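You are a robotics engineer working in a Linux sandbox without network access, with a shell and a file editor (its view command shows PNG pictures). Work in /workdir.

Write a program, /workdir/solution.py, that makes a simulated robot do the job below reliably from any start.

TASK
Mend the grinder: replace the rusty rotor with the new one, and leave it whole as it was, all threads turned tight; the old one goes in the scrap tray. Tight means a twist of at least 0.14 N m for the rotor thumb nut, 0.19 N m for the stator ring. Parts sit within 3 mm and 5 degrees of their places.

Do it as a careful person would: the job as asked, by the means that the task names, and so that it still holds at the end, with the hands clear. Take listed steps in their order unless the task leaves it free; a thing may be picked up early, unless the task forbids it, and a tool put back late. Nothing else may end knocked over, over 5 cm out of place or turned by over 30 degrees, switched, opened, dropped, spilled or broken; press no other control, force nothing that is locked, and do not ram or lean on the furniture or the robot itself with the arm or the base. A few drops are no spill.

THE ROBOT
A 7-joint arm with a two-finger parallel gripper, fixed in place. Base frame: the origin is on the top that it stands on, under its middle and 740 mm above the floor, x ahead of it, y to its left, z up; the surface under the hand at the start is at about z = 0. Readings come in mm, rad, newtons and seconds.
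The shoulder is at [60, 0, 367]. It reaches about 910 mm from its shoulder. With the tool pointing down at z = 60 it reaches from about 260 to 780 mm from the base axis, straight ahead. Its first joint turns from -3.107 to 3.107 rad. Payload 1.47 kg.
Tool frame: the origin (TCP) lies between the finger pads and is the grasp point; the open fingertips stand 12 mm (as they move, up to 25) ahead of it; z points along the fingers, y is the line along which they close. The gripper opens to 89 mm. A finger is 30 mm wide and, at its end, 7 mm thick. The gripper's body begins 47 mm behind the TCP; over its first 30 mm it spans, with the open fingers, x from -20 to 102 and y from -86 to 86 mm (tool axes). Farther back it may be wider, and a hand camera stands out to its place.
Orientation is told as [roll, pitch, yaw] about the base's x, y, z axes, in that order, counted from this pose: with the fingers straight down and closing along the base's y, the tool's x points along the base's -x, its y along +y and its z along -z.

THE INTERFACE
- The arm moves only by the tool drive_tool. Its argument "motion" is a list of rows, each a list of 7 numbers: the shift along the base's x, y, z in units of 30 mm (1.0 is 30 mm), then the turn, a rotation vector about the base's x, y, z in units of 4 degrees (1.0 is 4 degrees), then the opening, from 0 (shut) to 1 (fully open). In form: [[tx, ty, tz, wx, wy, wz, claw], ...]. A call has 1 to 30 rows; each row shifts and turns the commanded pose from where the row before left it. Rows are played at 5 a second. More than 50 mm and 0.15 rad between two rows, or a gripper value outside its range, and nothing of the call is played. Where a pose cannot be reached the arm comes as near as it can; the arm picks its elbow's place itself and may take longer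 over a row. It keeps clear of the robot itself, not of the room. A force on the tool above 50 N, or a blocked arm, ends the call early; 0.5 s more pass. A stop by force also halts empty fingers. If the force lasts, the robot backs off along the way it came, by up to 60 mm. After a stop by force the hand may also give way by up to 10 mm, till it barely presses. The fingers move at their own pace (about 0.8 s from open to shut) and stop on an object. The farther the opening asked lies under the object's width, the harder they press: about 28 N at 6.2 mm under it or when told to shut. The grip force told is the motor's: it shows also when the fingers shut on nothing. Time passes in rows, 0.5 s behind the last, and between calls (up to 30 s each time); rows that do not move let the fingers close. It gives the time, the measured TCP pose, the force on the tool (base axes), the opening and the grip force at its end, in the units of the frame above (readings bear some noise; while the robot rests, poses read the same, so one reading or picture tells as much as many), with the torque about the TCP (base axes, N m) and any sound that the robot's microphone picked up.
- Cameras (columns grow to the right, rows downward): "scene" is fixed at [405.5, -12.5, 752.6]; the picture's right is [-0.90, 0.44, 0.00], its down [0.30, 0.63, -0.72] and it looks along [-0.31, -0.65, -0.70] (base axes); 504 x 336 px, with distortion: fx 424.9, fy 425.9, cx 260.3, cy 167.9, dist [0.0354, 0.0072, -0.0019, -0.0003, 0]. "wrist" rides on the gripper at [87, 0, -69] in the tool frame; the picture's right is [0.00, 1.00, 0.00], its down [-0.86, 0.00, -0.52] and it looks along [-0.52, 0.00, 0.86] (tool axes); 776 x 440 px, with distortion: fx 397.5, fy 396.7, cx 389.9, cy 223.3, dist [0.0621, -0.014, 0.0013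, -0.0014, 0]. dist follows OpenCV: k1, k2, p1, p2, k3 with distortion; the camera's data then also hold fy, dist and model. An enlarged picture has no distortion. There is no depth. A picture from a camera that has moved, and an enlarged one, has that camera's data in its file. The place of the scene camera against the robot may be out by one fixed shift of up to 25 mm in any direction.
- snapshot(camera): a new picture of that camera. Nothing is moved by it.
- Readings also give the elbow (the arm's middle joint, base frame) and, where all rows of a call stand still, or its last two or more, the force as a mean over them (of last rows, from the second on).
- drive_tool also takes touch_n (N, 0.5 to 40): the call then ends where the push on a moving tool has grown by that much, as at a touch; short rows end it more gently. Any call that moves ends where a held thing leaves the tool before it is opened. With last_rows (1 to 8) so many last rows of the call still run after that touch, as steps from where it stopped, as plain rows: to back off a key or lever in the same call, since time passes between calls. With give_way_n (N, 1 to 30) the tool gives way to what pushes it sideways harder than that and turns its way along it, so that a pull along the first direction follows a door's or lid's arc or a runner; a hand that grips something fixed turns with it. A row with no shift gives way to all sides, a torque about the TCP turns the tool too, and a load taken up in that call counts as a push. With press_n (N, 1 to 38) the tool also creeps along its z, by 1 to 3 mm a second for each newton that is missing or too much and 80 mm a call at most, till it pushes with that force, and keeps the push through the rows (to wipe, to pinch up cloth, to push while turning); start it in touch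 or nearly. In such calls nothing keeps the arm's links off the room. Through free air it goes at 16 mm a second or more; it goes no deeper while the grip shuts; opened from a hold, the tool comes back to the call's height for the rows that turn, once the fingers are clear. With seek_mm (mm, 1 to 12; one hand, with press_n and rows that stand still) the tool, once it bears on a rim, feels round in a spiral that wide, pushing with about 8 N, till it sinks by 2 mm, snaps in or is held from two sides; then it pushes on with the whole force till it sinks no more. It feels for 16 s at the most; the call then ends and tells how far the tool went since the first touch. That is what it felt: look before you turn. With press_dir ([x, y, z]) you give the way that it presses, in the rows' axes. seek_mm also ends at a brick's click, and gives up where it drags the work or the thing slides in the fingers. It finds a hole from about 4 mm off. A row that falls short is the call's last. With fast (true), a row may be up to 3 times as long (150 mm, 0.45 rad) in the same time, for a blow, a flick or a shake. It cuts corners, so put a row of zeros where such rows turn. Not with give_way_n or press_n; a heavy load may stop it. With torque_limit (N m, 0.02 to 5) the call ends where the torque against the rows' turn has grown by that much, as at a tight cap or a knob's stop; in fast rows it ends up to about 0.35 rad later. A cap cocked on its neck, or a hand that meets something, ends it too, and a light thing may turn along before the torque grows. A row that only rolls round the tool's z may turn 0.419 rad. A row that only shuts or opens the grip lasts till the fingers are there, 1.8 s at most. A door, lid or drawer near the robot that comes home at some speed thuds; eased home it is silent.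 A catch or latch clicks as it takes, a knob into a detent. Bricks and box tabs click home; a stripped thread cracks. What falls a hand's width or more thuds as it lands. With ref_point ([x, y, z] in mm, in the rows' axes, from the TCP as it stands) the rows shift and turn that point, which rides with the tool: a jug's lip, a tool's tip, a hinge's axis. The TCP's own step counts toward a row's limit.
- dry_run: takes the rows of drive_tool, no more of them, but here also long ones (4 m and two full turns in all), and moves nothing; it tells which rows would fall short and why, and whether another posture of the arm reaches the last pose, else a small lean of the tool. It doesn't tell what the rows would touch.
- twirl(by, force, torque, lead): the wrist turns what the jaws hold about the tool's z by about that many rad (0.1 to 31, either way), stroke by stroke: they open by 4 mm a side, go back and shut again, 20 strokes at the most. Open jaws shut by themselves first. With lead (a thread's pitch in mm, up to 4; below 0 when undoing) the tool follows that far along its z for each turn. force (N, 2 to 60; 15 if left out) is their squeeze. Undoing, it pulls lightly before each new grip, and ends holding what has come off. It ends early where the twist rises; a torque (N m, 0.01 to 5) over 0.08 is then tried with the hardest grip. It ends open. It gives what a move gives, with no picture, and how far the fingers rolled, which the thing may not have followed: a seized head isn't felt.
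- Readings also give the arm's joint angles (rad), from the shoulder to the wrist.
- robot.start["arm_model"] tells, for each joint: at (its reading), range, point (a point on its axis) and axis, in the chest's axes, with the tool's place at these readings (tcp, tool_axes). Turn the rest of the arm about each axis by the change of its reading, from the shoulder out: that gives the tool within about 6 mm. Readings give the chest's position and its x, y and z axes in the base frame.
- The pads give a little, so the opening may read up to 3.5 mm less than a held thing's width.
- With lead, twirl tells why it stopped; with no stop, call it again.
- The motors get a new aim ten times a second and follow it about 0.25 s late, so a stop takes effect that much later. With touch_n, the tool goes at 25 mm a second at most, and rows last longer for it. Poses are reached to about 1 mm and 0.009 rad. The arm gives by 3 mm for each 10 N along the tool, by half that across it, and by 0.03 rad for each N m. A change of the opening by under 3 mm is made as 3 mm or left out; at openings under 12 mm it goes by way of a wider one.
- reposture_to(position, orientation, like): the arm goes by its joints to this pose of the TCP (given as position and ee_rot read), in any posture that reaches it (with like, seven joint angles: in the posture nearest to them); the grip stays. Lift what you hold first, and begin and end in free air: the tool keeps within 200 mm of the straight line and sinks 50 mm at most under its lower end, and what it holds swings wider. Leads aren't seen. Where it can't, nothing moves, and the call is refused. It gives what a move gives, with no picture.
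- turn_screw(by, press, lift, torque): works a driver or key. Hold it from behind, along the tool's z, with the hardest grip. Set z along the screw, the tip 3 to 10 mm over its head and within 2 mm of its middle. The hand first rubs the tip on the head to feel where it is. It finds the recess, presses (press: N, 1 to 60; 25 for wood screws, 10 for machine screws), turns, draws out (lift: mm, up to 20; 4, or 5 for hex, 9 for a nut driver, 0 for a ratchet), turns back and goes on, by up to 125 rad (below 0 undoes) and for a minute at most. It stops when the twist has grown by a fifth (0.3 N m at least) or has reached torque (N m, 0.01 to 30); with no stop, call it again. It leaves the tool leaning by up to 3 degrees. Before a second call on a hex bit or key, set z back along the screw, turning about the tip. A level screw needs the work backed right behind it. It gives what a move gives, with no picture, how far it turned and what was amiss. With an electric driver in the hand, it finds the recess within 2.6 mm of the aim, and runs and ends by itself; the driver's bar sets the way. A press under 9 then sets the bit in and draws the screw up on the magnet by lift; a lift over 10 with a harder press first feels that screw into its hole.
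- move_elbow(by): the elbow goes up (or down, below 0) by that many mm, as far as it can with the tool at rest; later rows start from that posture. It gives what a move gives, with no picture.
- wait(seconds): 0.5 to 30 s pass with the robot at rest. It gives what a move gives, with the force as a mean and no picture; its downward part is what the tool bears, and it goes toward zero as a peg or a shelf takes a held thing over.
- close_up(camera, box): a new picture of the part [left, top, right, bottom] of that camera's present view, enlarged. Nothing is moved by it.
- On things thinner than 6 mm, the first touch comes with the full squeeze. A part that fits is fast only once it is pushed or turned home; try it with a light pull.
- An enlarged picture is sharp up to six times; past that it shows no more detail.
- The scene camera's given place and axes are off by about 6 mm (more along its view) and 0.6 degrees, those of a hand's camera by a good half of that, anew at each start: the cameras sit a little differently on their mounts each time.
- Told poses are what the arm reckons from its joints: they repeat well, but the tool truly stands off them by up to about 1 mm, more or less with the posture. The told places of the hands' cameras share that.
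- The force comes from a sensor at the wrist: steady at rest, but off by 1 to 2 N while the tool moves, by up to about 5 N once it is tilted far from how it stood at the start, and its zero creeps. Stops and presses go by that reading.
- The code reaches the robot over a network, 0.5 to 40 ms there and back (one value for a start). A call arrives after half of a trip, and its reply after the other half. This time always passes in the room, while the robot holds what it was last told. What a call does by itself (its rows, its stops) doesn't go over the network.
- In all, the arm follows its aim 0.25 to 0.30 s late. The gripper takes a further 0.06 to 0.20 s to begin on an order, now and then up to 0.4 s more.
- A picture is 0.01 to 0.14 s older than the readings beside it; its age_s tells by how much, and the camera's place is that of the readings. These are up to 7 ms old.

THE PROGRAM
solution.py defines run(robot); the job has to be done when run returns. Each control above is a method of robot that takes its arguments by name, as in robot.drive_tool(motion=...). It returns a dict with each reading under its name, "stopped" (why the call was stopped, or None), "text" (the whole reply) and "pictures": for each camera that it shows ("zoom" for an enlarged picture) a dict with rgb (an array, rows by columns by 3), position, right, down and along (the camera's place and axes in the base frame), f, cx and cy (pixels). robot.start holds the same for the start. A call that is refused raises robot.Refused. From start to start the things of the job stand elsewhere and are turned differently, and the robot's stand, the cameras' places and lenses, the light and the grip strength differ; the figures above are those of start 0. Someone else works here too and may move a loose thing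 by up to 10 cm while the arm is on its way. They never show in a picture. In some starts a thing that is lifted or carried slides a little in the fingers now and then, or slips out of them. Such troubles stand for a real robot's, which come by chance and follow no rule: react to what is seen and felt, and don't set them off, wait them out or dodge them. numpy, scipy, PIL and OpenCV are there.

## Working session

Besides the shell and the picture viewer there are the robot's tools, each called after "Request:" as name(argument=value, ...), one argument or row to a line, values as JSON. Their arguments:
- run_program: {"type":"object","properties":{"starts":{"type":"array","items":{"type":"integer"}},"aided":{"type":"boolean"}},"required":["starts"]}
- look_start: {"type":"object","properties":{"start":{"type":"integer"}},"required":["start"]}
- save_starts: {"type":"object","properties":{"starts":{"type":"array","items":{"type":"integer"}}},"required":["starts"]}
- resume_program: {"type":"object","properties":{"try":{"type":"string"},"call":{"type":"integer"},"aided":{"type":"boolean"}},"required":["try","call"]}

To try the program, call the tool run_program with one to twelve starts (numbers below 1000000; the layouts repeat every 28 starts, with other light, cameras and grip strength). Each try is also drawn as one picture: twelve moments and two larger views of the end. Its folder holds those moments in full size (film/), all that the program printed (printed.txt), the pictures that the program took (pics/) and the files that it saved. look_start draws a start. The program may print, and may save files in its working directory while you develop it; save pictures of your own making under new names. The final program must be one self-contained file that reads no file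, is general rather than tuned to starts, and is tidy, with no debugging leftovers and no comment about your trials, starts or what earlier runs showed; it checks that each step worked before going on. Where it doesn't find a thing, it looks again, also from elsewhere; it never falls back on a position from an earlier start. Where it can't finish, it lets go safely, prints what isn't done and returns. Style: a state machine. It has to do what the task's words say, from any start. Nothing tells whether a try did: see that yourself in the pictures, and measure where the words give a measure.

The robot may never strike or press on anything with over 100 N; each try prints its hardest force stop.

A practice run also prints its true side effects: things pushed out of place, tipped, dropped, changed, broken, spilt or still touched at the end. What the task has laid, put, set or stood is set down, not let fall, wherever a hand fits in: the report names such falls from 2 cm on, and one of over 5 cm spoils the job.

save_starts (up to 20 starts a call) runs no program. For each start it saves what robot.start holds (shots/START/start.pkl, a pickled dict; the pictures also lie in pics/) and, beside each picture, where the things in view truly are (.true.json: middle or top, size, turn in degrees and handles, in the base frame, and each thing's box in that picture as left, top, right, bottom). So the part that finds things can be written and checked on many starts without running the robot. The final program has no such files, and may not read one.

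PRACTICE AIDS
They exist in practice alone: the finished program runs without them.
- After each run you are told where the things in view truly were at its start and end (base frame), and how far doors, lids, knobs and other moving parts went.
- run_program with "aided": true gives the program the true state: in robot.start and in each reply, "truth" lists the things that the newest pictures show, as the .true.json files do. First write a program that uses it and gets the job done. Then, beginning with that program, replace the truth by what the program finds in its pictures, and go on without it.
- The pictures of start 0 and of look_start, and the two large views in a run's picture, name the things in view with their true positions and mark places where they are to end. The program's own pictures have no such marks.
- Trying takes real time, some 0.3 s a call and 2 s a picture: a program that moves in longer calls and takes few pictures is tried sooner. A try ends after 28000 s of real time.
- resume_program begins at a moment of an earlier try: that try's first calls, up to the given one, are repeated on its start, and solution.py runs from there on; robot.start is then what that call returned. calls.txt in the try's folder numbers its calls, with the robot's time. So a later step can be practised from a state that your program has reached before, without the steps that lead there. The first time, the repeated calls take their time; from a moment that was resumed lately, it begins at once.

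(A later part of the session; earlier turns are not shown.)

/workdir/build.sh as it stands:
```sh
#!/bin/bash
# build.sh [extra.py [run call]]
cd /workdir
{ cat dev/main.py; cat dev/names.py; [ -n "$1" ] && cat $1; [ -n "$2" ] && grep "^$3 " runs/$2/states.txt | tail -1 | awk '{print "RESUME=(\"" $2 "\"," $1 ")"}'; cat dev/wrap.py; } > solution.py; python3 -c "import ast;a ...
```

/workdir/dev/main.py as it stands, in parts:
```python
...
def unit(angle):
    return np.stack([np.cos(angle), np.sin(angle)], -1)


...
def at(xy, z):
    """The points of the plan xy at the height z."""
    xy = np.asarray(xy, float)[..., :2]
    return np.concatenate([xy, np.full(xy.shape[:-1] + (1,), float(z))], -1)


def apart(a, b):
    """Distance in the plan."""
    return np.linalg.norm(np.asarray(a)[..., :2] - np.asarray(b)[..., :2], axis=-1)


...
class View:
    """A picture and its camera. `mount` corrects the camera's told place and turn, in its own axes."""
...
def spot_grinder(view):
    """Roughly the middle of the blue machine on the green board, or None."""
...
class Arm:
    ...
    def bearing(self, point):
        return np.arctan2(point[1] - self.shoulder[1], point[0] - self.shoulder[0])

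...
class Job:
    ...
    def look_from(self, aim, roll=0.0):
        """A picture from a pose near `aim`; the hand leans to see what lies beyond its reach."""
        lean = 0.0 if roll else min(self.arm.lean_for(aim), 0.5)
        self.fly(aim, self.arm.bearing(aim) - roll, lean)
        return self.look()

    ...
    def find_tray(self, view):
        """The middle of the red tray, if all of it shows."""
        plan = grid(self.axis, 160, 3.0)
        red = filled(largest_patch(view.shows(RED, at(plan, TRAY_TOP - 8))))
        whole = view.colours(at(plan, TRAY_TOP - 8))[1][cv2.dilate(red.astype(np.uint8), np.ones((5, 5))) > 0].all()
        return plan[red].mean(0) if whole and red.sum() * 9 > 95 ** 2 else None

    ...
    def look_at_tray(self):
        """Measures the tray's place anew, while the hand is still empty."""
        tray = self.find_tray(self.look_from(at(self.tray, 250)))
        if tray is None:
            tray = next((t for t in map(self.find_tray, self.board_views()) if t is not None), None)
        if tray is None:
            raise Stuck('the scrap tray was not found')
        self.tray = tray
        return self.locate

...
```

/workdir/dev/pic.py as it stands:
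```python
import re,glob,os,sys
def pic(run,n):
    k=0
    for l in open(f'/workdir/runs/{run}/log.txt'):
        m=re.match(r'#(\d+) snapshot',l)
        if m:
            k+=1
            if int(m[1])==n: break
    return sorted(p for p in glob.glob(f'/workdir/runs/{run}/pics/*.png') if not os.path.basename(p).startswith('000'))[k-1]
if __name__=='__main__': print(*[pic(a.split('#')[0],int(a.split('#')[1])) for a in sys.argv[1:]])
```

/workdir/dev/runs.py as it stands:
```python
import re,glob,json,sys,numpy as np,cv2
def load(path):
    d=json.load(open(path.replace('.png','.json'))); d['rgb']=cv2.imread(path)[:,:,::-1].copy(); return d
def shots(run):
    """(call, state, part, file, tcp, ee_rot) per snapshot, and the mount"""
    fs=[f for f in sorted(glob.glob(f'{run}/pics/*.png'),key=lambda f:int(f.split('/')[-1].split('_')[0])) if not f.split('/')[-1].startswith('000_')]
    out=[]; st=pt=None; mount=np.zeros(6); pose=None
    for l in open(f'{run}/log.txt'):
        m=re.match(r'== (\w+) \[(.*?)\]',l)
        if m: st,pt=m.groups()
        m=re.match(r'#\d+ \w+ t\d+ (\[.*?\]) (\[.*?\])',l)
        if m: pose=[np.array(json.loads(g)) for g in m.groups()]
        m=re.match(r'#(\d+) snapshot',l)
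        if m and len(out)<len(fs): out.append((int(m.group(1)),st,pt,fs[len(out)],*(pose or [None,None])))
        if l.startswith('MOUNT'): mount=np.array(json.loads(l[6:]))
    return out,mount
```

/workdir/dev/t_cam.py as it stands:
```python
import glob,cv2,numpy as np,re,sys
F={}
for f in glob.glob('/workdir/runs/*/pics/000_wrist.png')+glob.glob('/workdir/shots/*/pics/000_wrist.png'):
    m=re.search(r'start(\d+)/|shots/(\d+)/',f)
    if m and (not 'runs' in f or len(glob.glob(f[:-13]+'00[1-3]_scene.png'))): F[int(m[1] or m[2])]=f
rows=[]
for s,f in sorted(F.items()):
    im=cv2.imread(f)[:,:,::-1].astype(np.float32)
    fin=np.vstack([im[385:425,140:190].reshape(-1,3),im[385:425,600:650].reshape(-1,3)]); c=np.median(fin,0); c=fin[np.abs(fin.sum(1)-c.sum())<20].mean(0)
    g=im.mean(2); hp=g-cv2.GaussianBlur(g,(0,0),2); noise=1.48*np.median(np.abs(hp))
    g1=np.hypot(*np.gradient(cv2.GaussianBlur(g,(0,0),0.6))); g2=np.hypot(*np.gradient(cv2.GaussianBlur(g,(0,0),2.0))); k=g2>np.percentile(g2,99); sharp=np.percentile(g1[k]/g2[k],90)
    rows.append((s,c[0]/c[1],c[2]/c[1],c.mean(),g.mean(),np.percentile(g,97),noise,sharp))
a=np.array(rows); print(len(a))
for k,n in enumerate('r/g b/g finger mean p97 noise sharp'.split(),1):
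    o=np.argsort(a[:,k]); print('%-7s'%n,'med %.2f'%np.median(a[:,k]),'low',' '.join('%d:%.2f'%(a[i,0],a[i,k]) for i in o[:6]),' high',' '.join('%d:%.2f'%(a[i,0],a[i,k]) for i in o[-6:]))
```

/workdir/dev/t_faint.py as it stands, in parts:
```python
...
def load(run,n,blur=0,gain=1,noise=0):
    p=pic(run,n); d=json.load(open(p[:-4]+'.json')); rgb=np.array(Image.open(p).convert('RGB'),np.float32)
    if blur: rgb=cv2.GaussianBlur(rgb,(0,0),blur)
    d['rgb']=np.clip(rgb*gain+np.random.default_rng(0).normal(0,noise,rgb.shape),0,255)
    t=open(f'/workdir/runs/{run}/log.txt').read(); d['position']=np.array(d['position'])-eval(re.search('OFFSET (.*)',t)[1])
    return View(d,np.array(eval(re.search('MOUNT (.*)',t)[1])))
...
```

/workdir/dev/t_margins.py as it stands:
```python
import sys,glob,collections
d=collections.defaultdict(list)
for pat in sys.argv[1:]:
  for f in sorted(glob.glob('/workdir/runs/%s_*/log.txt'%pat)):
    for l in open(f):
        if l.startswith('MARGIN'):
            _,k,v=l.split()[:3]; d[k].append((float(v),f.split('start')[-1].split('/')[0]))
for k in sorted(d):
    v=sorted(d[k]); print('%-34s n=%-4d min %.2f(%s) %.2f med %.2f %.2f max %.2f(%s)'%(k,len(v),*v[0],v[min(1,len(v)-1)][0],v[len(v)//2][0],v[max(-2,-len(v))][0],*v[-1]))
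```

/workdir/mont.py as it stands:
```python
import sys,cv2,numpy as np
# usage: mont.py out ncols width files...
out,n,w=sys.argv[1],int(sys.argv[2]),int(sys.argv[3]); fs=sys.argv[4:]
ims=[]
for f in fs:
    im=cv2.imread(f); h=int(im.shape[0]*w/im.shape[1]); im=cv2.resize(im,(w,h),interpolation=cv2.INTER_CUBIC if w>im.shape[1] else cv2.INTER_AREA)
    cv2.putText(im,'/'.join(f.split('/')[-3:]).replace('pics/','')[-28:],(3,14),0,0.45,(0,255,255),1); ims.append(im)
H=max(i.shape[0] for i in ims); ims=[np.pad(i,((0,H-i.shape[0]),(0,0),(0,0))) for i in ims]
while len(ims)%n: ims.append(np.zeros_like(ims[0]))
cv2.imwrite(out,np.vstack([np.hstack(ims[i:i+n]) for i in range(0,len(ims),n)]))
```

Request:
save_starts(
  starts=[2120,2121,2122,2123,2124,2125,2126,2127,2128,2129,2130,2131,2132,2133,2134,2135,2136,2137,2138,2139],
)

```text
shots/2120: start.pkl, pics/000_scene.true.json, pics/000_wrist.true.json
shots/2121: start.pkl, pics/000_scene.true.json, pics/000_wrist.true.json
shots/2122: start.pkl, pics/000_scene.true.json, pics/000_wrist.true.json
shots/2123: start.pkl, pics/000_scene.true.json, pics/000_wrist.true.json
shots/2124: start.pkl, pics/000_scene.true.json, pics/000_wrist.true.json
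shots/2125: start.pkl, pics/000_scene.true.json, pics/000_wrist.true.json
shots/2126: start.pkl, pics/000_scene.true.json, pics/000_wrist.true.json
shots/2127: start.pkl, pics/000_scene.true.json, pics/000_wrist.true.json
shots/2128: start.pkl, pics/000_scene.true.json, pics/000_wrist.true.json
shots/2129: start.pkl, pics/000_scene.true.json, pics/000_wrist.true.json
shots/2130: start.pkl, pics/000_scene.true.json, pics/000_wrist.true.json
shots/2131: start.pkl, pics/000_scene.true.json, pics/000_wrist.true.json
shots/2132: start.pkl, pics/000_scene.true.json, pics/000_wrist.true.json
shots/2133: start.pkl, pics/000_scene.true.json, pics/000_wrist.true.json
shots/2134: start.pkl, pics/000_scene.true.json, pics/000_wrist.true.json
shots/2135: start.pkl, pics/000_scene.true.json, pics/000_wrist.true.json
shots/2136: start.pkl, pics/000_scene.true.json, pics/000_wrist.true.json
shots/2137: start.pkl, pics/000_scene.true.json, pics/000_wrist.true.json
shots/2138: start.pkl, pics/000_scene.true.json, pics/000_wrist.true.json
shots/2139: start.pkl, pics/000_scene.true.json, pics/000_wrist.true.json
```

Request:
save_starts(
  starts=[2140,2141,2142,2143,2144,2145,2146,2147,2148,2149,2150,2151,2152,2153,2154,2155,2156,2157,2158,2159],
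)

```text
shots/2140: start.pkl, pics/000_scene.true.json, pics/000_wrist.true.json
shots/2141: start.pkl, pics/000_scene.true.json, pics/000_wrist.true.json
shots/2142: start.pkl, pics/000_scene.true.json, pics/000_wrist.true.json
shots/2143: start.pkl, pics/000_scene.true.json, pics/000_wrist.true.json
shots/2144: start.pkl, pics/000_scene.true.json, pics/000_wrist.true.json
shots/2145: start.pkl, pics/000_scene.true.json, pics/000_wrist.true.json
shots/2146: start.pkl, pics/000_scene.true.json, pics/000_wrist.true.json
shots/2147: start.pkl, pics/000_scene.true.json, pics/000_wrist.true.json
shots/2148: start.pkl, pics/000_scene.true.json, pics/000_wrist.true.json
shots/2149: start.pkl, pics/000_scene.true.json, pics/000_wrist.true.json
shots/2150: start.pkl, pics/000_scene.true.json, pics/000_wrist.true.json
shots/2151: start.pkl, pics/000_scene.true.json, pics/000_wrist.true.json
shots/2152: start.pkl, pics/000_scene.true.json, pics/000_wrist.true.json
shots/2153: start.pkl, pics/000_scene.true.json, pics/000_wrist.true.json
shots/2154: start.pkl, pics/000_scene.true.json, pics/000_wrist.true.json
shots/2155: start.pkl, pics/000_scene.true.json, pics/000_wrist.true.json
shots/2156: start.pkl, pics/000_scene.true.json, pics/000_wrist.true.json
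shots/2157: start.pkl, pics/000_scene.true.json, pics/000_wrist.true.json
shots/2158: start.pkl, pics/000_scene.true.json, pics/000_wrist.true.json
shots/2159: start.pkl, pics/000_scene.true.json, pics/000_wrist.true.json
```

```bash
cd /workdir && python3 dev/t_cam.py
```

```text
384
r/g     med 1.05 low 340:0.81 345:0.82 2118:0.92 2126:0.94 2055:0.96 108:0.96  high 107:1.13 623:1.14 239:1.14 300:1.15 2110:1.17 579:1.25
b/g     med 0.97 low 579:0.82 2110:0.88 2033:0.89 2060:0.90 2067:0.90 2032:0.90  high 2044:1.06 2016:1.07 1045:1.08 108:1.08 2061:1.08 340:1.12
finger  med 33.27 low 24:19.17 530:20.08 2126:20.17 23:20.63 568:21.13 2050:21.42  high 1264:47.78 2107:47.98 567:48.20 1096:48.93 340:51.73 573:53.33
mean    med 94.70 low 347:64.09 539:65.49 2038:66.61 316:66.88 626:66.95 24:67.21  high 1264:133.22 2002:134.08 2028:134.51 246:135.34 12:137.21 502:138.30
p97     med 176.67 low 24:122.00 2050:125.00 626:130.33 2038:139.67 316:140.00 18:141.33  high 2040:226.00 2059:226.33 341:226.33 567:241.00 502:245.00 573:254.00
noise   med 1.49 low 307:0.77 2102:0.86 1185:0.86 521:0.86 2013:0.87 347:0.89  high 2081:2.99 1241:3.01 576:3.06 2065:3.06 2035:3.08 520:3.20
sharp   med 2.25 low 342:1.80 2000:1.80 2124:1.83 2153:1.83 2125:1.84 2139:1.86  high 2025:2.76 312:2.76 316:2.83 579:2.83 1101:2.84 2085:2.86
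```

```bash
cd /workdir && ./build.sh dev/x_margins.py && python3 mont.py /tmp/m.png 4 480 shots/{579,573,502,567,2110,2118,2050,2126}/pics/000_wrist.png && cat ev.sh
```

```text
#!/bin/bash
# ev.sh run from to
awk -v a=$2 -v b=$3 '/^#[0-9]+ /{n=substr($1,2)+0} n>=a&&n<=b' runs/$1/log.txt | sed -E 's/ j \[[^]]*\]//; s/\] \[[-0-9.]+, [-0-9.]+, ([-0-9.]+)\] F/] \1 F/' | cut -c1-${4:-170}
```

View /tmp/m.png

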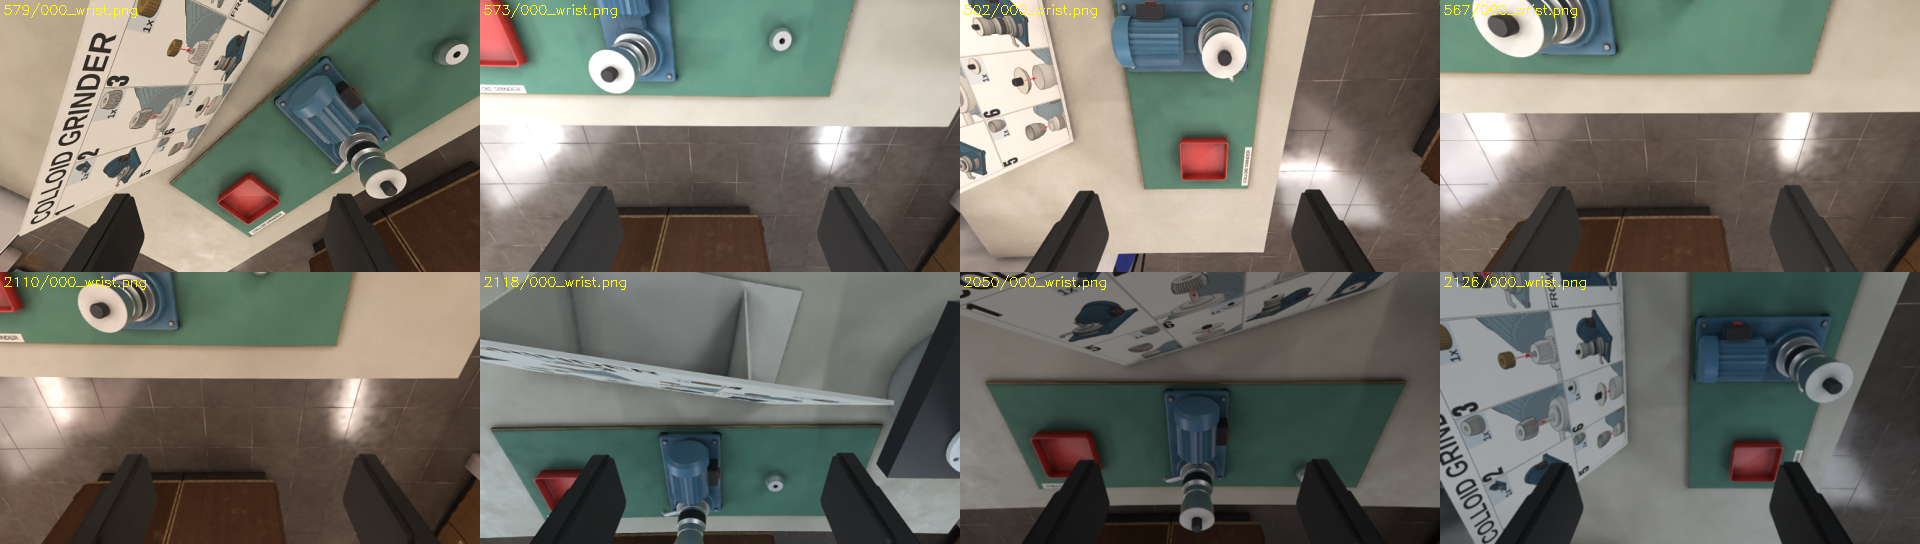

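Request:
run_program(
  starts=[340,345,579,573,502,2110,2118,2050,520,2000],
  aided=true,
)

```text
start 340: the program ran to its end; ended at 537 s after 359 calls; force stops 0; side effects: none; picture: runs/076_start340/film.png
truly, at the start (base frame, mm): new rotor middle [593.0, -464.0, 21.0], turned -130.0 degrees; grinder hopper middle [325.0, -480.0, 134.0], turned 0.0 degrees; hopper lid middle [325.0, -480.0, 165.0], turned 0.0 degrees; stator ring middle [325.0, -480.0, 89.0], turned 0.0 degrees; scrap top [55.0, -455.0, 13.0], turned 0.0 degrees; scrap tray middle [55.0, -455.0, 22.0], turned 0.0 degrees; colloid grinder middle [318.0, -423.0, 56.0], turned 0.0 degrees; grinder kit board middle [325.0, -435.0, 5.0], turned 0.0 degrees
truly, at the end (base frame, mm): grinder hopper middle [326.0, -480.0, 134.0], turned 0.0 degrees; hopper lid middle [326.0, -481.0, 165.0], turned 0.0 degrees; stator ring middle [325.0, -480.0, 89.0], turned 69.0 degrees; rusty rotor middle [57.0, -454.0, 25.0], turned -29.0 degrees; scrap top [55.0, -455.0, 13.0], turned 0.0 degrees; colloid grinder middle [318.0, -423.0, 56.0], turned 0.0 degrees; grinder kit board middle [325.0, -435.0, 5.0], turned 0.0 degrees; scrap tray middle [55.0, -455.0, 22.0], turned 0.0 degrees; grinder leaflet middle [345.0, -124.0, 133.0], turned 10.0 degrees
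The grinder is whole and tight with its new rotor; the rusty one lies in the scrap tray.
t 537 new rotor#184:the fingers missed the new rotor

start 345: the program ran to its end; ended at 518 s after 334 calls; force stops 0; side effects: none; picture: runs/076_start345/film.png
truly, at the start (base frame, mm): new rotor middle [483.0, -432.0, 21.0], turned -15.0 degrees; grinder hopper middle [375.0, -530.0, 134.0], turned 0.0 degrees; hopper lid middle [375.0, -530.0, 165.0], turned 0.0 degrees; stator ring middle [375.0, -530.0, 89.0], turned 0.0 degrees; scrap top [105.0, -505.0, 13.0], turned 0.0 degrees; scrap tray middle [105.0, -505.0, 22.0], turned 0.0 degrees; colloid grinder middle [368.0, -473.0, 56.0], turned 0.0 degrees
truly, at the end (base frame, mm): grinder hopper middle [376.0, -531.0, 134.0], turned 0.0 degrees; hopper lid middle [376.0, -531.0, 165.0], turned 0.0 degrees; stator ring middle [375.0, -530.0, 89.0], turned 65.0 degrees; rusty rotor middle [106.0, -505.0, 25.0], turned -26.0 degrees; scrap top [105.0, -505.0, 13.0], turned 0.0 degrees; colloid grinder middle [368.0, -473.0, 56.0], turned 0.0 degrees; grinder kit board middle [375.0, -485.0, 5.0], turned 0.0 degrees; scrap tray middle [105.0, -505.0, 22.0], turned 0.0 degrees; grinder leaflet middle [405.0, -168.0, 133.0], turned -10.0 degrees
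The grinder is whole and tight with its new rotor; the rusty one lies in the scrap tray.
t 518

start 579: the program ran to its end; ended at 501 s after 334 calls; force stops 0; side effects: none; picture: runs/076_start579/film.png
truly, at the start (base frame, mm): new rotor middle [366.0, 57.0, 21.0], turned 152.0 degrees; grinder hopper middle [534.0, -67.0, 134.0], turned 135.0 degrees; hopper lid middle [534.0, -67.0, 165.0], turned 135.0 degrees; stator ring middle [534.0, -67.0, 89.0], turned 135.0 degrees; scrap top [707.0, -276.0, 13.0], turned 135.0 degrees; grinder leaflet middle [369.0, -388.0, 133.0], turned 148.0 degrees; colloid grinder middle [499.0, -112.0, 56.0], turned 135.0 degrees
truly, at the end (base frame, mm): grinder hopper middle [534.0, -67.0, 134.0], turned 135.0 degrees; hopper lid middle [535.0, -67.0, 165.0], turned 135.0 degrees; stator ring middle [534.0, -67.0, 89.0], turned -154.0 degrees; rusty rotor middle [708.0, -276.0, 25.0], turned 120.0 degrees; scrap top [707.0, -276.0, 13.0], turned 135.0 degrees; colloid grinder middle [499.0, -112.0, 56.0], turned 135.0 degrees; grinder kit board middle [502.0, -99.0, 5.0], turned 135.0 degrees; scrap tray middle [707.0, -276.0, 22.0], turned 135.0 degrees; grinder leaflet middle [369.0, -388.0, 133.0], turned 148.0 degrees
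The grinder is whole and tight with its new rotor; the rusty one lies in the scrap tray.
t 501

start 573: the program ran to its end; ended at 504 s after 335 calls; force stops 0; side effects: none; picture: runs/076_start573/film.png
truly, at the start (base frame, mm): new rotor middle [209.0, -267.0, 21.0], turned -10.0 degrees; grinder hopper middle [230.0, -525.0, 134.0], turned 90.0 degrees; hopper lid middle [230.0, -525.0, 165.0], turned 90.0 degrees; stator ring middle [230.0, -525.0, 89.0], turned 90.0 degrees; scrap top [205.0, -795.0, 13.0], turned 90.0 degrees; colloid grinder middle [173.0, -532.0, 56.0], turned 90.0 degrees
truly, at the end (base frame, mm): grinder hopper middle [230.0, -526.0, 134.0], turned 90.0 degrees; hopper lid middle [230.0, -526.0, 165.0], turned 90.0 degrees; stator ring middle [230.0, -525.0, 89.0], turned 165.0 degrees; rusty rotor middle [202.0, -783.0, 25.0], turned 85.0 degrees; scrap top [205.0, -795.0, 13.0], turned 90.0 degrees; colloid grinder middle [173.0, -532.0, 56.0], turned 90.0 degrees; grinder kit board middle [185.0, -525.0, 5.0], turned 90.0 degrees; scrap tray middle [205.0, -795.0, 22.0], turned 90.0 degrees
The grinder is whole and tight with its new rotor; the rusty one lies in the scrap tray.
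t 504

start 502: the program ran to its end; ended at 514 s after 339 calls; force stops 0; side effects: none; picture: runs/076_start502/film.png
truly, at the start (base frame, mm): new rotor middle [208.0, 386.0, 21.0], turned -162.0 degrees; grinder hopper middle [425.0, 330.0, 134.0], turned 180.0 degrees; hopper lid middle [425.0, 330.0, 165.0], turned 180.0 degrees; stator ring middle [425.0, 330.0, 89.0], turned 180.0 degrees; scrap top [695.0, 305.0, 13.0], turned 180.0 degrees; colloid grinder middle [432.0, 273.0, 56.0], turned 180.0 degrees; grinder kit board middle [425.0, 285.0, 5.0], turned 180.0 degrees
truly, at the end (base frame, mm): grinder hopper middle [425.0, 330.0, 134.0], turned 179.0 degrees; hopper lid middle [424.0, 330.0, 165.0], turned 180.0 degrees; stator ring middle [425.0, 330.0, 89.0], turned -111.0 degrees; rusty rotor middle [694.0, 305.0, 25.0], turned 163.0 degrees; scrap top [695.0, 305.0, 13.0], turned 180.0 degrees; colloid grinder middle [432.0, 273.0, 56.0], turned -180.0 degrees; grinder kit board middle [425.0, 285.0, 5.0], turned 180.0 degrees; scrap tray middle [695.0, 305.0, 22.0], turned 180.0 degrees
The grinder is whole and tight with its new rotor; the rusty one lies in the scrap tray.
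t 514

start 2110: the program ran to its end; ended at 811 s after 511 calls; force stops 0; side effects: none; picture: runs/076_start2110/film.png
truly, at the start (base frame, mm): new rotor middle [276.0, -260.0, 21.0], turned -59.0 degrees; grinder hopper middle [330.0, -475.0, 134.0], turned 90.0 degrees; hopper lid middle [330.0, -475.0, 165.0], turned 90.0 degrees; stator ring middle [330.0, -475.0, 89.0], turned 90.0 degrees; scrap top [305.0, -745.0, 13.0], turned 90.0 degrees
truly, at the end (base frame, mm): grinder hopper middle [330.0, -476.0, 134.0], turned 85.0 degrees; hopper lid middle [330.0, -476.0, 165.0], turned 94.0 degrees; stator ring middle [330.0, -475.0, 89.0], turned 152.0 degrees; rusty rotor middle [300.0, -729.0, 25.0], turned -116.0 degrees; scrap top [305.0, -745.0, 13.0], turned 90.0 degrees; colloid grinder middle [273.0, -482.0, 56.0], turned 90.0 degrees; grinder kit board middle [285.0, -475.0, 5.0], turned 90.0 degrees; scrap tray middle [305.0, -745.0, 22.0], turned 90.0 degrees; grinder leaflet middle [-26.0, -578.0, 133.0], turned 75.0 degrees
The grinder is whole and tight with its new rotor; the rusty one lies in the scrap tray.
t 811 rusty rotor#170:stopped in row 4: the held thing left the too; thumb nut#333:the fingers missed the thumb nut

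start 2118: the program ran to its end; ended at 509 s after 338 calls; force stops 0; side effects: none; picture: runs/076_start2118/film.png
truly, at the start (base frame, mm): new rotor middle [238.0, -295.0, 21.0], turned 71.0 degrees; grinder hopper middle [280.0, -475.0, 134.0], turned 90.0 degrees; hopper lid middle [280.0, -475.0, 165.0], turned 90.0 degrees; stator ring middle [280.0, -475.0, 89.0], turned 90.0 degrees; scrap top [255.0, -745.0, 13.0], turned 90.0 degrees; grinder leaflet middle [-84.0, -514.0, 133.0], turned 80.0 degrees; colloid grinder middle [223.0, -482.0, 56.0], turned 90.0 degrees
truly, at the end (base frame, mm): grinder hopper middle [279.0, -475.0, 134.0], turned 90.0 degrees; hopper lid middle [280.0, -475.0, 165.0], turned 90.0 degrees; stator ring middle [280.0, -475.0, 89.0], turned 161.0 degrees; rusty rotor middle [251.0, -729.0, 25.0], turned 85.0 degrees; scrap top [255.0, -745.0, 13.0], turned 90.0 degrees; colloid grinder middle [223.0, -482.0, 56.0], turned 90.0 degrees; grinder kit board middle [235.0, -475.0, 5.0], turned 90.0 degrees; scrap tray middle [255.0, -745.0, 22.0], turned 90.0 degrees; grinder leaflet middle [-84.0, -514.0, 133.0], turned 80.0 degrees
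The grinder is whole and tight with its new rotor; the rusty one lies in the scrap tray.
t 509

start 2050: the program ran to its end; ended at 587 s after 377 calls; force stops 0; side effects: none; picture: runs/076_start2050/film.png
truly, at the start (base frame, mm): new rotor middle [368.0, -281.0, 21.0], turned 92.0 degrees; grinder hopper middle [330.0, -525.0, 134.0], turned 90.0 degrees; hopper lid middle [330.0, -525.0, 165.0], turned 90.0 degrees; stator ring middle [330.0, -525.0, 89.0], turned 90.0 degrees; scrap top [305.0, -795.0, 13.0], turned 90.0 degrees; grinder leaflet middle [-40.0, -478.0, 133.0], turned 107.0 degrees; colloid grinder middle [273.0, -532.0, 56.0], turned 90.0 degrees; grinder kit board middle [285.0, -525.0, 5.0], turned 90.0 degrees
truly, at the end (base frame, mm): grinder hopper middle [330.0, -524.0, 134.0], turned 88.0 degrees; hopper lid middle [330.0, -524.0, 165.0], turned 90.0 degrees; stator ring middle [330.0, -524.0, 89.0], turned 32.0 degrees; rusty rotor middle [302.0, -791.0, 25.0], turned 82.0 degrees; scrap top [305.0, -795.0, 13.0], turned 90.0 degrees; colloid grinder middle [273.0, -531.0, 56.0], turned 90.0 degrees; grinder kit board middle [285.0, -525.0, 5.0], turned 90.0 degrees; scrap tray middle [305.0, -795.0, 22.0], turned 90.0 degrees; grinder leaflet middle [-40.0, -478.0, 133.0], turned 107.0 degrees
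The grinder is whole and tight with its new rotor; the rusty one lies in the scrap tray.
t 587 stator ring#269:the stator ring did not go into its place; hopper#330:stopped in row 7: the held thing left the too

start 520: the program ran to its end; ended at 509 s after 340 calls; force stops 0; side effects: none; picture: runs/076_start520/film.png
truly, at the start (base frame, mm): new rotor middle [323.0, 362.0, 21.0], turned 5.0 degrees; grinder hopper middle [425.0, 330.0, 134.0], turned -180.0 degrees; hopper lid middle [425.0, 330.0, 165.0], turned -180.0 degrees; stator ring middle [425.0, 330.0, 89.0], turned 180.0 degrees; scrap top [695.0, 305.0, 13.0], turned 180.0 degrees; grinder leaflet middle [460.0, -32.0, 133.0], turned -173.0 degrees; colloid grinder middle [432.0, 273.0, 56.0], turned 180.0 degrees; grinder kit board middle [425.0, 285.0, 5.0], turned 180.0 degrees
truly, at the end (base frame, mm): grinder hopper middle [424.0, 330.0, 134.0], turned 179.0 degrees; hopper lid middle [424.0, 330.0, 165.0], turned -180.0 degrees; stator ring middle [425.0, 330.0, 89.0], turned -116.0 degrees; rusty rotor middle [694.0, 305.0, 25.0], turned 164.0 degrees; scrap top [695.0, 305.0, 13.0], turned -180.0 degrees; colloid grinder middle [432.0, 273.0, 56.0], turned -180.0 degrees; grinder kit board middle [425.0, 285.0, 5.0], turned -180.0 degrees; scrap tray middle [695.0, 305.0, 22.0], turned -180.0 degrees; grinder leaflet middle [460.0, -32.0, 133.0], turned -173.0 degrees
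The grinder is whole and tight with its new rotor; the rusty one lies in the scrap tray.
t 509

start 2000: the program ran to its end; ended at 552 s after 346 calls; force stops 0; side effects: none; picture: runs/076_start2000/film.png
truly, at the start (base frame, mm): new rotor middle [484.0, 527.0, 21.0], turned 109.0 degrees; grinder hopper middle [580.0, 425.0, 134.0], turned 90.0 degrees; hopper lid middle [580.0, 425.0, 165.0], turned 90.0 degrees; stator ring middle [580.0, 425.0, 89.0], turned 90.0 degrees; scrap top [555.0, 155.0, 13.0], turned 90.0 degrees; scrap tray middle [555.0, 155.0, 22.0], turned 90.0 degrees
truly, at the end (base frame, mm): grinder hopper middle [579.0, 425.0, 134.0], turned 90.0 degrees; hopper lid middle [580.0, 425.0, 165.0], turned 93.0 degrees; stator ring middle [580.0, 425.0, 89.0], turned 163.0 degrees; rusty rotor middle [555.0, 153.0, 25.0], turned 68.0 degrees; scrap top [555.0, 155.0, 13.0], turned 90.0 degrees; colloid grinder middle [523.0, 418.0, 56.0], turned 90.0 degrees; grinder kit board middle [535.0, 425.0, 5.0], turned 90.0 degrees; scrap tray middle [555.0, 155.0, 22.0], turned 90.0 degrees; grinder leaflet middle [205.0, 367.0, 133.0], turned 92.0 degrees
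The grinder is whole and tight with its new rotor; the rusty one lies in the scrap tray.
t 552
```

```bash
cd /workdir && python3 dev/t_margins.py 076 | grep -v "^hold_seen\|^width_off" | cut -c1-100; ./ev.sh 076_start2050 263 274 190 | grep -v MARGIN
```

```text
cal_error                          n=10   min 0.09(2050) 0.10 med 0.11 0.12 max 0.13(502)
cal_views                          n=10   min 5.00(2000) 5.00 med 5.00 5.00 max 5.00(579)
colour:rusty_rotor                 n=21   min 0.94(2000) 0.94 med 1.00 1.00 max 1.00(579)
colour:thumb_nut                   n=43   min 1.00(2000) 1.00 med 1.00 1.00 max 1.00(579)
floor:may_lower:green              n=41   min 1.00(2000) 1.00 med 1.00 1.00 max 1.00(579)
floor:may_lower:red                n=10   min 1.00(2000) 1.00 med 1.00 1.00 max 1.00(579)
floor:place_of:red                 n=10   min 1.00(2000) 1.00 med 1.00 1.00 max 1.00(579)
floor_visible                      n=61   min 16.00(2050) 22.00 med 30.00 30.00 max 30.00(579)
hold_x                             n=196  min -2.25(340) -1.82 med -0.03 1.18 max 2.62(2110)
hold_z                             n=196  min -2.61(2110) -1.28 med 0.08 2.77 max 4.17(520)
hue:green                          n=41   min 154.31(2110) 154.93 med 160.14 162.73 max 163.08(520)
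hue:red                            n=20   min 0.12(340) 0.27 med 0.81 1.78 max 1.95(2110)
hue:rusty_rotor                    n=21   min 17.98(520) 17.98 med 18.64 19.54 max 19.57(579)
hue:thumb_nut                      n=43   min 37.90(2110) 38.07 med 39.29 44.52 max 44.63(340)
knob                               n=41   min 0.21(2050) 0.21 med 0.25 0.28 max 0.29(2000)
lower:install:hopper               n=10   min -0.53(340) -0.21 med 0.27 0.71 max 8.22(502)
lower:install:hopper_lid           n=10   min -1.08(573) -0.42 med -0.03 0.49 max 0.59(2110)
lower:install:new_rotor            n=10   min -0.21(340) -0.03 med 0.42 21.44 max 21.87(345)
lower:install:stator_ring          n=11   min -1.28(502) -0.89 med -0.38 0.69 max 2.29(2050)
lower:install:thumb_nut            n=10   min -1.05(2000) -0.43 med 0.26 0.43 max 0.73(2110)
lower:park:hopper                  n=10   min -0.55(345) -0.45 med 0.03 0.30 max 0.68(2118)
lower:park:hopper_lid              n=10   min -1.23(520) -0.86 med -0.11 0.28 max 0.28(2110)
lower:park:stator_ring             n=10   min -1.39(2000) -0.94 med -0.13 0.54 max 1.68(2110)
lower:park:thumb_nut               n=11   min 0.03(502) 0.38 med 0.58 0.81 max 2.26(2110)
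lower:scrap:rusty_rotor            n=10   min -3.15(573) -1.56 med -0.27 0.04 max 0.20(2000)
not_rust                           n=21   min 0.00(2000) 0.00 med 0.00 0.00 max 0.00(579)
park_room                          n=44   min 11.94(2110) 12.27 med 24.00 34.23 max 45.00(520)
sat:green                          n=41   min 0.30(2110) 0.31 med 0.33 0.35 max 0.36(2118)
sat:red                            n=20   min 0.64(573) 0.64 med 0.68 0.70 max 0.70(2050)
sat:rusty_rotor                    n=21   min 0.45(340) 0.46 med 0.47 0.52 max 0.52(2050)
sat:thumb_nut                      n=43   min 0.51(340) 0.52 med 0.57 0.62 max 0.62(2110)
score:hopper                       n=41   min 0.85(2118) 0.85 med 0.89 0.92 max 0.92(345)
score:hopper_lid                   n=41   min 0.97(2050) 0.97 med 0.97 0.98 max 0.98(2000)
score:new_rotor                    n=21   min 0.48(340) 0.51 med 0.94 0.98 max 0.98(520)
score:rusty_rotor                  n=21   min 0.48(2050) 0.49 med 0.74 0.85 max 0.89(2110)
score:stator_ring                  n=41   min 0.84(2050) 0.85 med 0.95 0.97 max 0.98(2110)
score:thumb_nut                    n=43   min 0.67(2000) 0.68 med 0.85 0.97 max 0.97(520)
seated                             n=51   min 0.07(340) 0.12 med 0.39 0.98 max 141.60(2110)
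share_mean:hopper                  n=41   min 0.64(2118) 0.65 med 0.99 1.00 max 1.00(579)
share_mean:hopper_lid              n=41   min 0.81(345) 0.93 med 1.00 1.00 max 1.00(579)
share_mean:new_rotor               n=21   min 0.73(2050) 0.74 med 0.91 1.00 max 1.00(579)
share_mean:rusty_rotor             n=21   min 0.54(2050) 0.54 med 0.77 0.99 max 0.99(573)
share_mean:stator_ring             n=41   min 0.78(345) 0.79 med 0.90 0.97 max 0.97(345)
share_mean:thumb_nut               n=43   min 0.60(2000) 0.70 med 0.83 1.00 max 1.00(579)
share_min:hopper                   n=41   min 0.62(2118) 0.62 med 0.99 1.00 max 1.00(579)
share_min:hopper_lid               n=41   min 0.81(345) 0.93 med 1.00 1.00 max 1.00(579)
share_min:new_rotor                n=21   min 0.47(2050) 0.54 med 0.82 1.00 max 1.00(579)
share_min:rusty_rotor              n=21   min 0.35(2110) 0.36 med 0.67 0.97 max 0.97(573)
share_min:stator_ring              n=41   min 0.67(345) 0.68 med 0.85 0.94 max 0.96(345)
share_min:thumb_nut                n=43   min 0.40(2000) 0.42 med 0.69 1.00 max 1.00(579)
thread_run:stator_ring             n=10   min -0.24(2118) -0.20 med -0.17 -0.16 max -0.14(340)
thread_run:thumb_nut               n=10   min -0.24(579) -0.23 med -0.19 -0.18 max -0.11(573)
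tighten_stopped                    n=20   min 1.00(2000) 1.00 med 1.00 1.00 max 1.00(579)
tighten_turn:stator_ring           n=10   min 0.02(579) 0.02 med 0.08 0.21 max 0.39(520)
tighten_turn:thumb_nut             n=10   min 0.04(579) 0.04 med 0.09 0.16 max 0.27(573)
tray_first_look                    n=10   min 0.00(2000) 1.00 med 1.00 1.00 max 1.00(579)
tray_side                          n=20   min 112.81(573) 113.01 med 115.69 117.42 max 118.07(573)
val:green                          n=41   min 58.76(2050) 59.09 med 98.69 136.69 max 145.42(573)
val:red                            n=20   min 80.98(2050) 107.52 med 126.53 202.88 max 220.31(573)
#263 dr2 t400 [370.1, -404.2, 56.9] -2.153 F [0.6, -0.7, -3.7] Tz 0.0 w 56.4 28 E 563 
      ~ stator ring [370.0, -404.0, 47.0] tilt 0 yaw 160.0 rel [-0.1, 0.2, -9.9]
== install [stator ring]
#264 dr17 t403 [330.5, -524.7, 160.7] -2.229 F [0.5, -0.9, -3.5] Tz 0.01 w 56.4 28 E 567 
      ~ stator ring [330.0, -525.0, 150.0] tilt 0 yaw 156.0 rel [-0.5, -0.3, -10.7]
#265 snapshot wrist 
   . measure ((24.75, 60), (24.90, 48.30), (29, 41.50), (29, 21.40), (28, 15)) [330.35, -524.63, 120.4] -> [330.83, -524.88, 120.29] 
   . check_hold -> . [-0.02, 0.0, 40.41]
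#266 dr2 t405 [330.9, -524.6, 153.8] -2.229 F [0.5, -0.8, -3.4] Tz 0.0 w 56.4 28 E 564 
      ~ stator ring [330.0, -525.0, 143.0] tilt 0 yaw 156.0 rel [-0.9, -0.4, -10.8]
   . settle 1 [0.29, -0.02, 0.39]
#267 dr7 t407 [331.2, -524.4, 112.0] -2.227 F [0.7, -0.6, -3.4] Tz 0.01 w 56.1 27 E 546 
      ~ stator ring [330.0, -525.0, 99.0] tilt 0 yaw 157.0 rel [-1.2, -0.6, -13.0]
#268 dr10 t409 [330.7, -524.4, 106.7] -2.228 F [0.6, -1.1, -2.8] Tz -0.02 w 56.1 27 E 544 stopped in row 5: touch
      ~ stator ring [330.0, -525.0, 94.0] tilt 0 yaw 157.0 rel [-0.7, -0.6, -12.7]
   . lower 104.41 -> 2.29 
#269 dr1 t426 [330.9, -523.4, 105.0] -2.217 F [1.63, -1.96, 4.15] Tz -0.02 w 56.1 27 E 547 the tool went since the first touch: [0.0, 1.1, -1.6]
      ~ stator ring [330.0, -524.0, 94.0] tilt 0 yaw 158.0 rel [-0.9, -0.6, -11.0]
      ~ colloid grinder [273.0, -531.0, 56.0] tilt 0 yaw 90.0 rel [-57.9, -7.6, -49.0]
== after_fault [stator ring] the stator ring did not go into its place
== recover [stator ring]
#270 dr5 t427 [330.7, -523.2, 105.5] -2.215 F [0.7, -0.2, -0.7] Tz 0.02 w 56.1 26 E 546 stopped in row 4: touch
      ~ stator ring [330.0, -524.0, 94.0] tilt 1 yaw 158.0 rel [-0.7, -0.8, -11.5]
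#271 dr1 t428 [330.7, -523.2, 105.5] -2.215 F [0.8, 0.0, -1.2] Tz 0.01 w 56.1 27 E 546 
   . comes_free -> False 
#272 dr1 t429 [330.7, -523.3, 104.4] -2.215 F [0.68, -0.38, -0.12] Tz 0.01 w 76.8 0 E 546 
      ~ stator ring [330.0, -524.0, 94.0] tilt 0 yaw 158.0 rel [-0.7, -0.7, -10.4]
#273 dr3 t430 [330.5, -523.3, 149.9] -2.213 F [0.5, -0.6, 0.1] Tz 0.0 w 76.8 0 E 566 
== locate [stator ring]
#274 dr1 t431 [330.7, -523.4, 170.4] -2.215 F [0.1, -0.6, -0.1] Tz 0.01 w 76.8 0 E 574 
```

```bash
cd /workdir && awk '/== look_at_tray/{f=1} f{print; n++} n>22{exit}' runs/076_start2000/log.txt | sed -E 's/ j \[[^]]*\]//' | cut -c1-150; n=$(awk '/== look_at_tray/{f=1} f&&/snapshot/{print substr($1,2); exit}' runs/076_start2000/log.txt); python3 mont.py /tmp/m.png 1 776 $(python3 dev/pic.py 076_start2000#$n)
```

```text
== look_at_tray [rusty rotor]
#159 dr1 t259 [459.6, 112.2, 151.1] [0.002, -0.003, -0.164] F [-0.5, 0.8, -0.1] Tz -0.01 w 43.6 0 E 644 
#160 mo t260 [459.8, 112.4, 151.0] [0.002, -0.002, -0.164] F [0.0, 0.3, 0.5] Tz 0.0 w 43.6 0 E 649 out of reach, approached as far as the arm can: row
#161 dr21 t265 [554.7, 153.5, 249.2] [0.004, 0.0, -2.836] F [0.1, 0.2, -0.2] Tz 0.0 w 43.6 0 E 639 
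#162 dr2 t266 [555.0, 153.8, 250.0] [0.004, 0.0, -2.834] F [0.0, 0.09, 0.07] Tz 0.0 w 43.6 0 E 639 
   . settle 1 [-0.34, -0.13, 0.0]
#163 snapshot wrist 
   . find_tray . -> None 
MARGIN tray_first_look 0.000
#164 dr12 t269 [527.8, 501.4, 300.2] [0.005, 0.002, 3.117] F [0.0, 0.4, 0.4] Tz 0.0 w 43.6 0 E 510 
#165 dr2 t270 [527.2, 501.8, 300.1] [0.004, 0.0, 3.119] F [0.22, 0.27, 0.0] Tz -0.01 w 43.6 0 E 509 
   . settle 1 [-0.04, -0.48, 0.1]
#166 snapshot wrist 
   . find_tray . -> None 
#167 dr7 t272 [606.0, 254.3, 300.2] [0.002, 0.0, 3.121] F [0.0, 0.2, -0.3] Tz 0.0 w 43.6 0 E 604 
#168 dr2 t273 [606.4, 253.6, 299.8] [0.004, 0.0, 3.119] F [0.07, 0.29, -0.08] Tz -0.01 w 43.6 0 E 604 
   . settle 1 [-0.28, -0.5, -0.2]
#169 snapshot wrist 
   . find_tray . -> [554.67, 153.33] 
MARGIN tray_side 115.685
== locate [rusty rotor]
#170 dr6 t276 [580.1, 423.0, 172.0] [0.002, -0.003, -2.454] F [0.3, 0.1, 0.4] Tz 0.0 w 59.6 0 E 514 
#171 dr2 t278 [579.3, 424.4, 172.2] [0.002, -0.003, -2.454] F [0.25, 0.11, 0.51] Tz 0.01 w 59.6 0 E 514 
```

View /tmp/m.png

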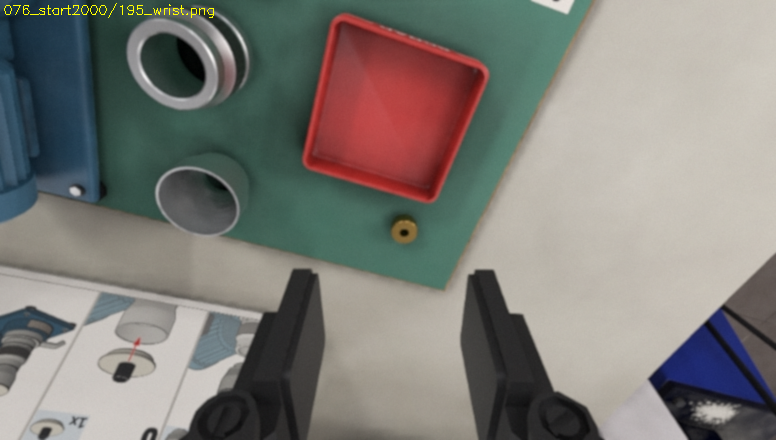

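```bash
cd /workdir && python3 - <<'EOF'
s=open('dev/main.py').read()
s=s.replace('''        tray = self.find_tray(self.look_from(at(self.tray, 250)))
''','''        tray = self.find_tray(self.look_from(at(self.tray + 18 * unit(self.arm.bearing(self.tray)), 250)))
''',1)
open('dev/main.py','w').write(s)
EOF
python3 dev/t_margins.py 061 062 063 076 | grep "^width_off\|^hold_seen" | cut -c1-100
cat > dev/t_scene.py <<'EOF'
from off import *
lay={}
S=sorted(glob.glob('/workdir/shots/*/pics/000_scene.png'))
for f in S:
    for g in('scene','wrist'):
        for t in json.load(open(f.replace('scene.png',g+'.true.json')))['things']:
            if t['name']=='hopper lid': lay[int(f.split('/')[3])%28]=np.array(t['centre'][:2])
for name,g in(('as is',(1,1,1)),('cyan',(0.8,1,1.12)),('warm',(1.2,1,0.83))):
    E=[]
    for f in S[::1 if name=='as is' else 3]:
        s=int(f.split('/')[3]); p=load(f); p['rgb']=np.clip(p['rgb']*np.array(g),0,255); m=M.spot_grinder(M.View(p)); E.append((s,np.nan if m is None else M.apart(m,lay[s%28])))
    e=np.array([x[1] for x in E]); print(name,len(e),'none',np.isnan(e).sum(),np.nanpercentile(e,[50,95,100]).round(),[(s,round(x) if x==x else None) for s,x in E if not x<140][:14])
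EOF
cd dev && python3 t_scene.py
```

```text
hold_seen:hopper                   n=156  min 1.00(2000) 1.00 med 1.00 1.00 max 1.00(643)
hold_seen:hopper_lid               n=158  min 1.00(2000) 1.00 med 1.00 1.00 max 1.00(643)
hold_seen:new_rotor                n=81   min 1.00(2000) 1.00 med 1.00 1.00 max 1.00(643)
hold_seen:rusty_rotor              n=40   min 1.00(2000) 1.00 med 1.00 1.00 max 1.00(643)
hold_seen:stator_ring              n=160  min 1.00(2000) 1.00 med 1.00 1.00 max 1.00(643)
hold_seen:thumb_nut                n=159  min 1.00(2000) 1.00 med 1.00 1.00 max 1.00(643)
width_off:hopper                   n=277  min -2.10(616) -2.10 med -0.50 0.10 max 0.10(617)
width_off:hopper_lid               n=277  min -0.50(624) -0.50 med 0.00 0.20 max 0.20(617)
width_off:new_rotor                n=160  min -1.10(2000) -1.10 med 0.00 0.50 max 0.50(638)
width_off:rusty_rotor              n=127  min -1.10(573) -1.10 med 0.10 0.60 max 0.60(345)
width_off:stator_ring              n=1083 min -1.10(340) -1.10 med 0.60 1.10 max 1.10(642)
width_off:thumb_nut                n=1804 min -0.50(641) -0.50 med 0.10 0.70 max 0.70(641)
as is 289 none 2 [ 77. 109. 129.] [(2112, None), (569, None)]
cyan 97 none 10 [ 63.  88. 104.] [(2046, None), (2079, None), (2105, None), (2126, None), (2135, None), (502, None), (505, None), (514, None), (535, None), (565, None)]
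warm 97 none 91 [74. 86. 86.] [(0, None), (1012, None), (1045, None), (109, None), (1101, None), (1152, None), (1185, None), (1213, None), (1264, None), (14, None), (17, None), (2, None), (2001, None), (2004, None)]
```

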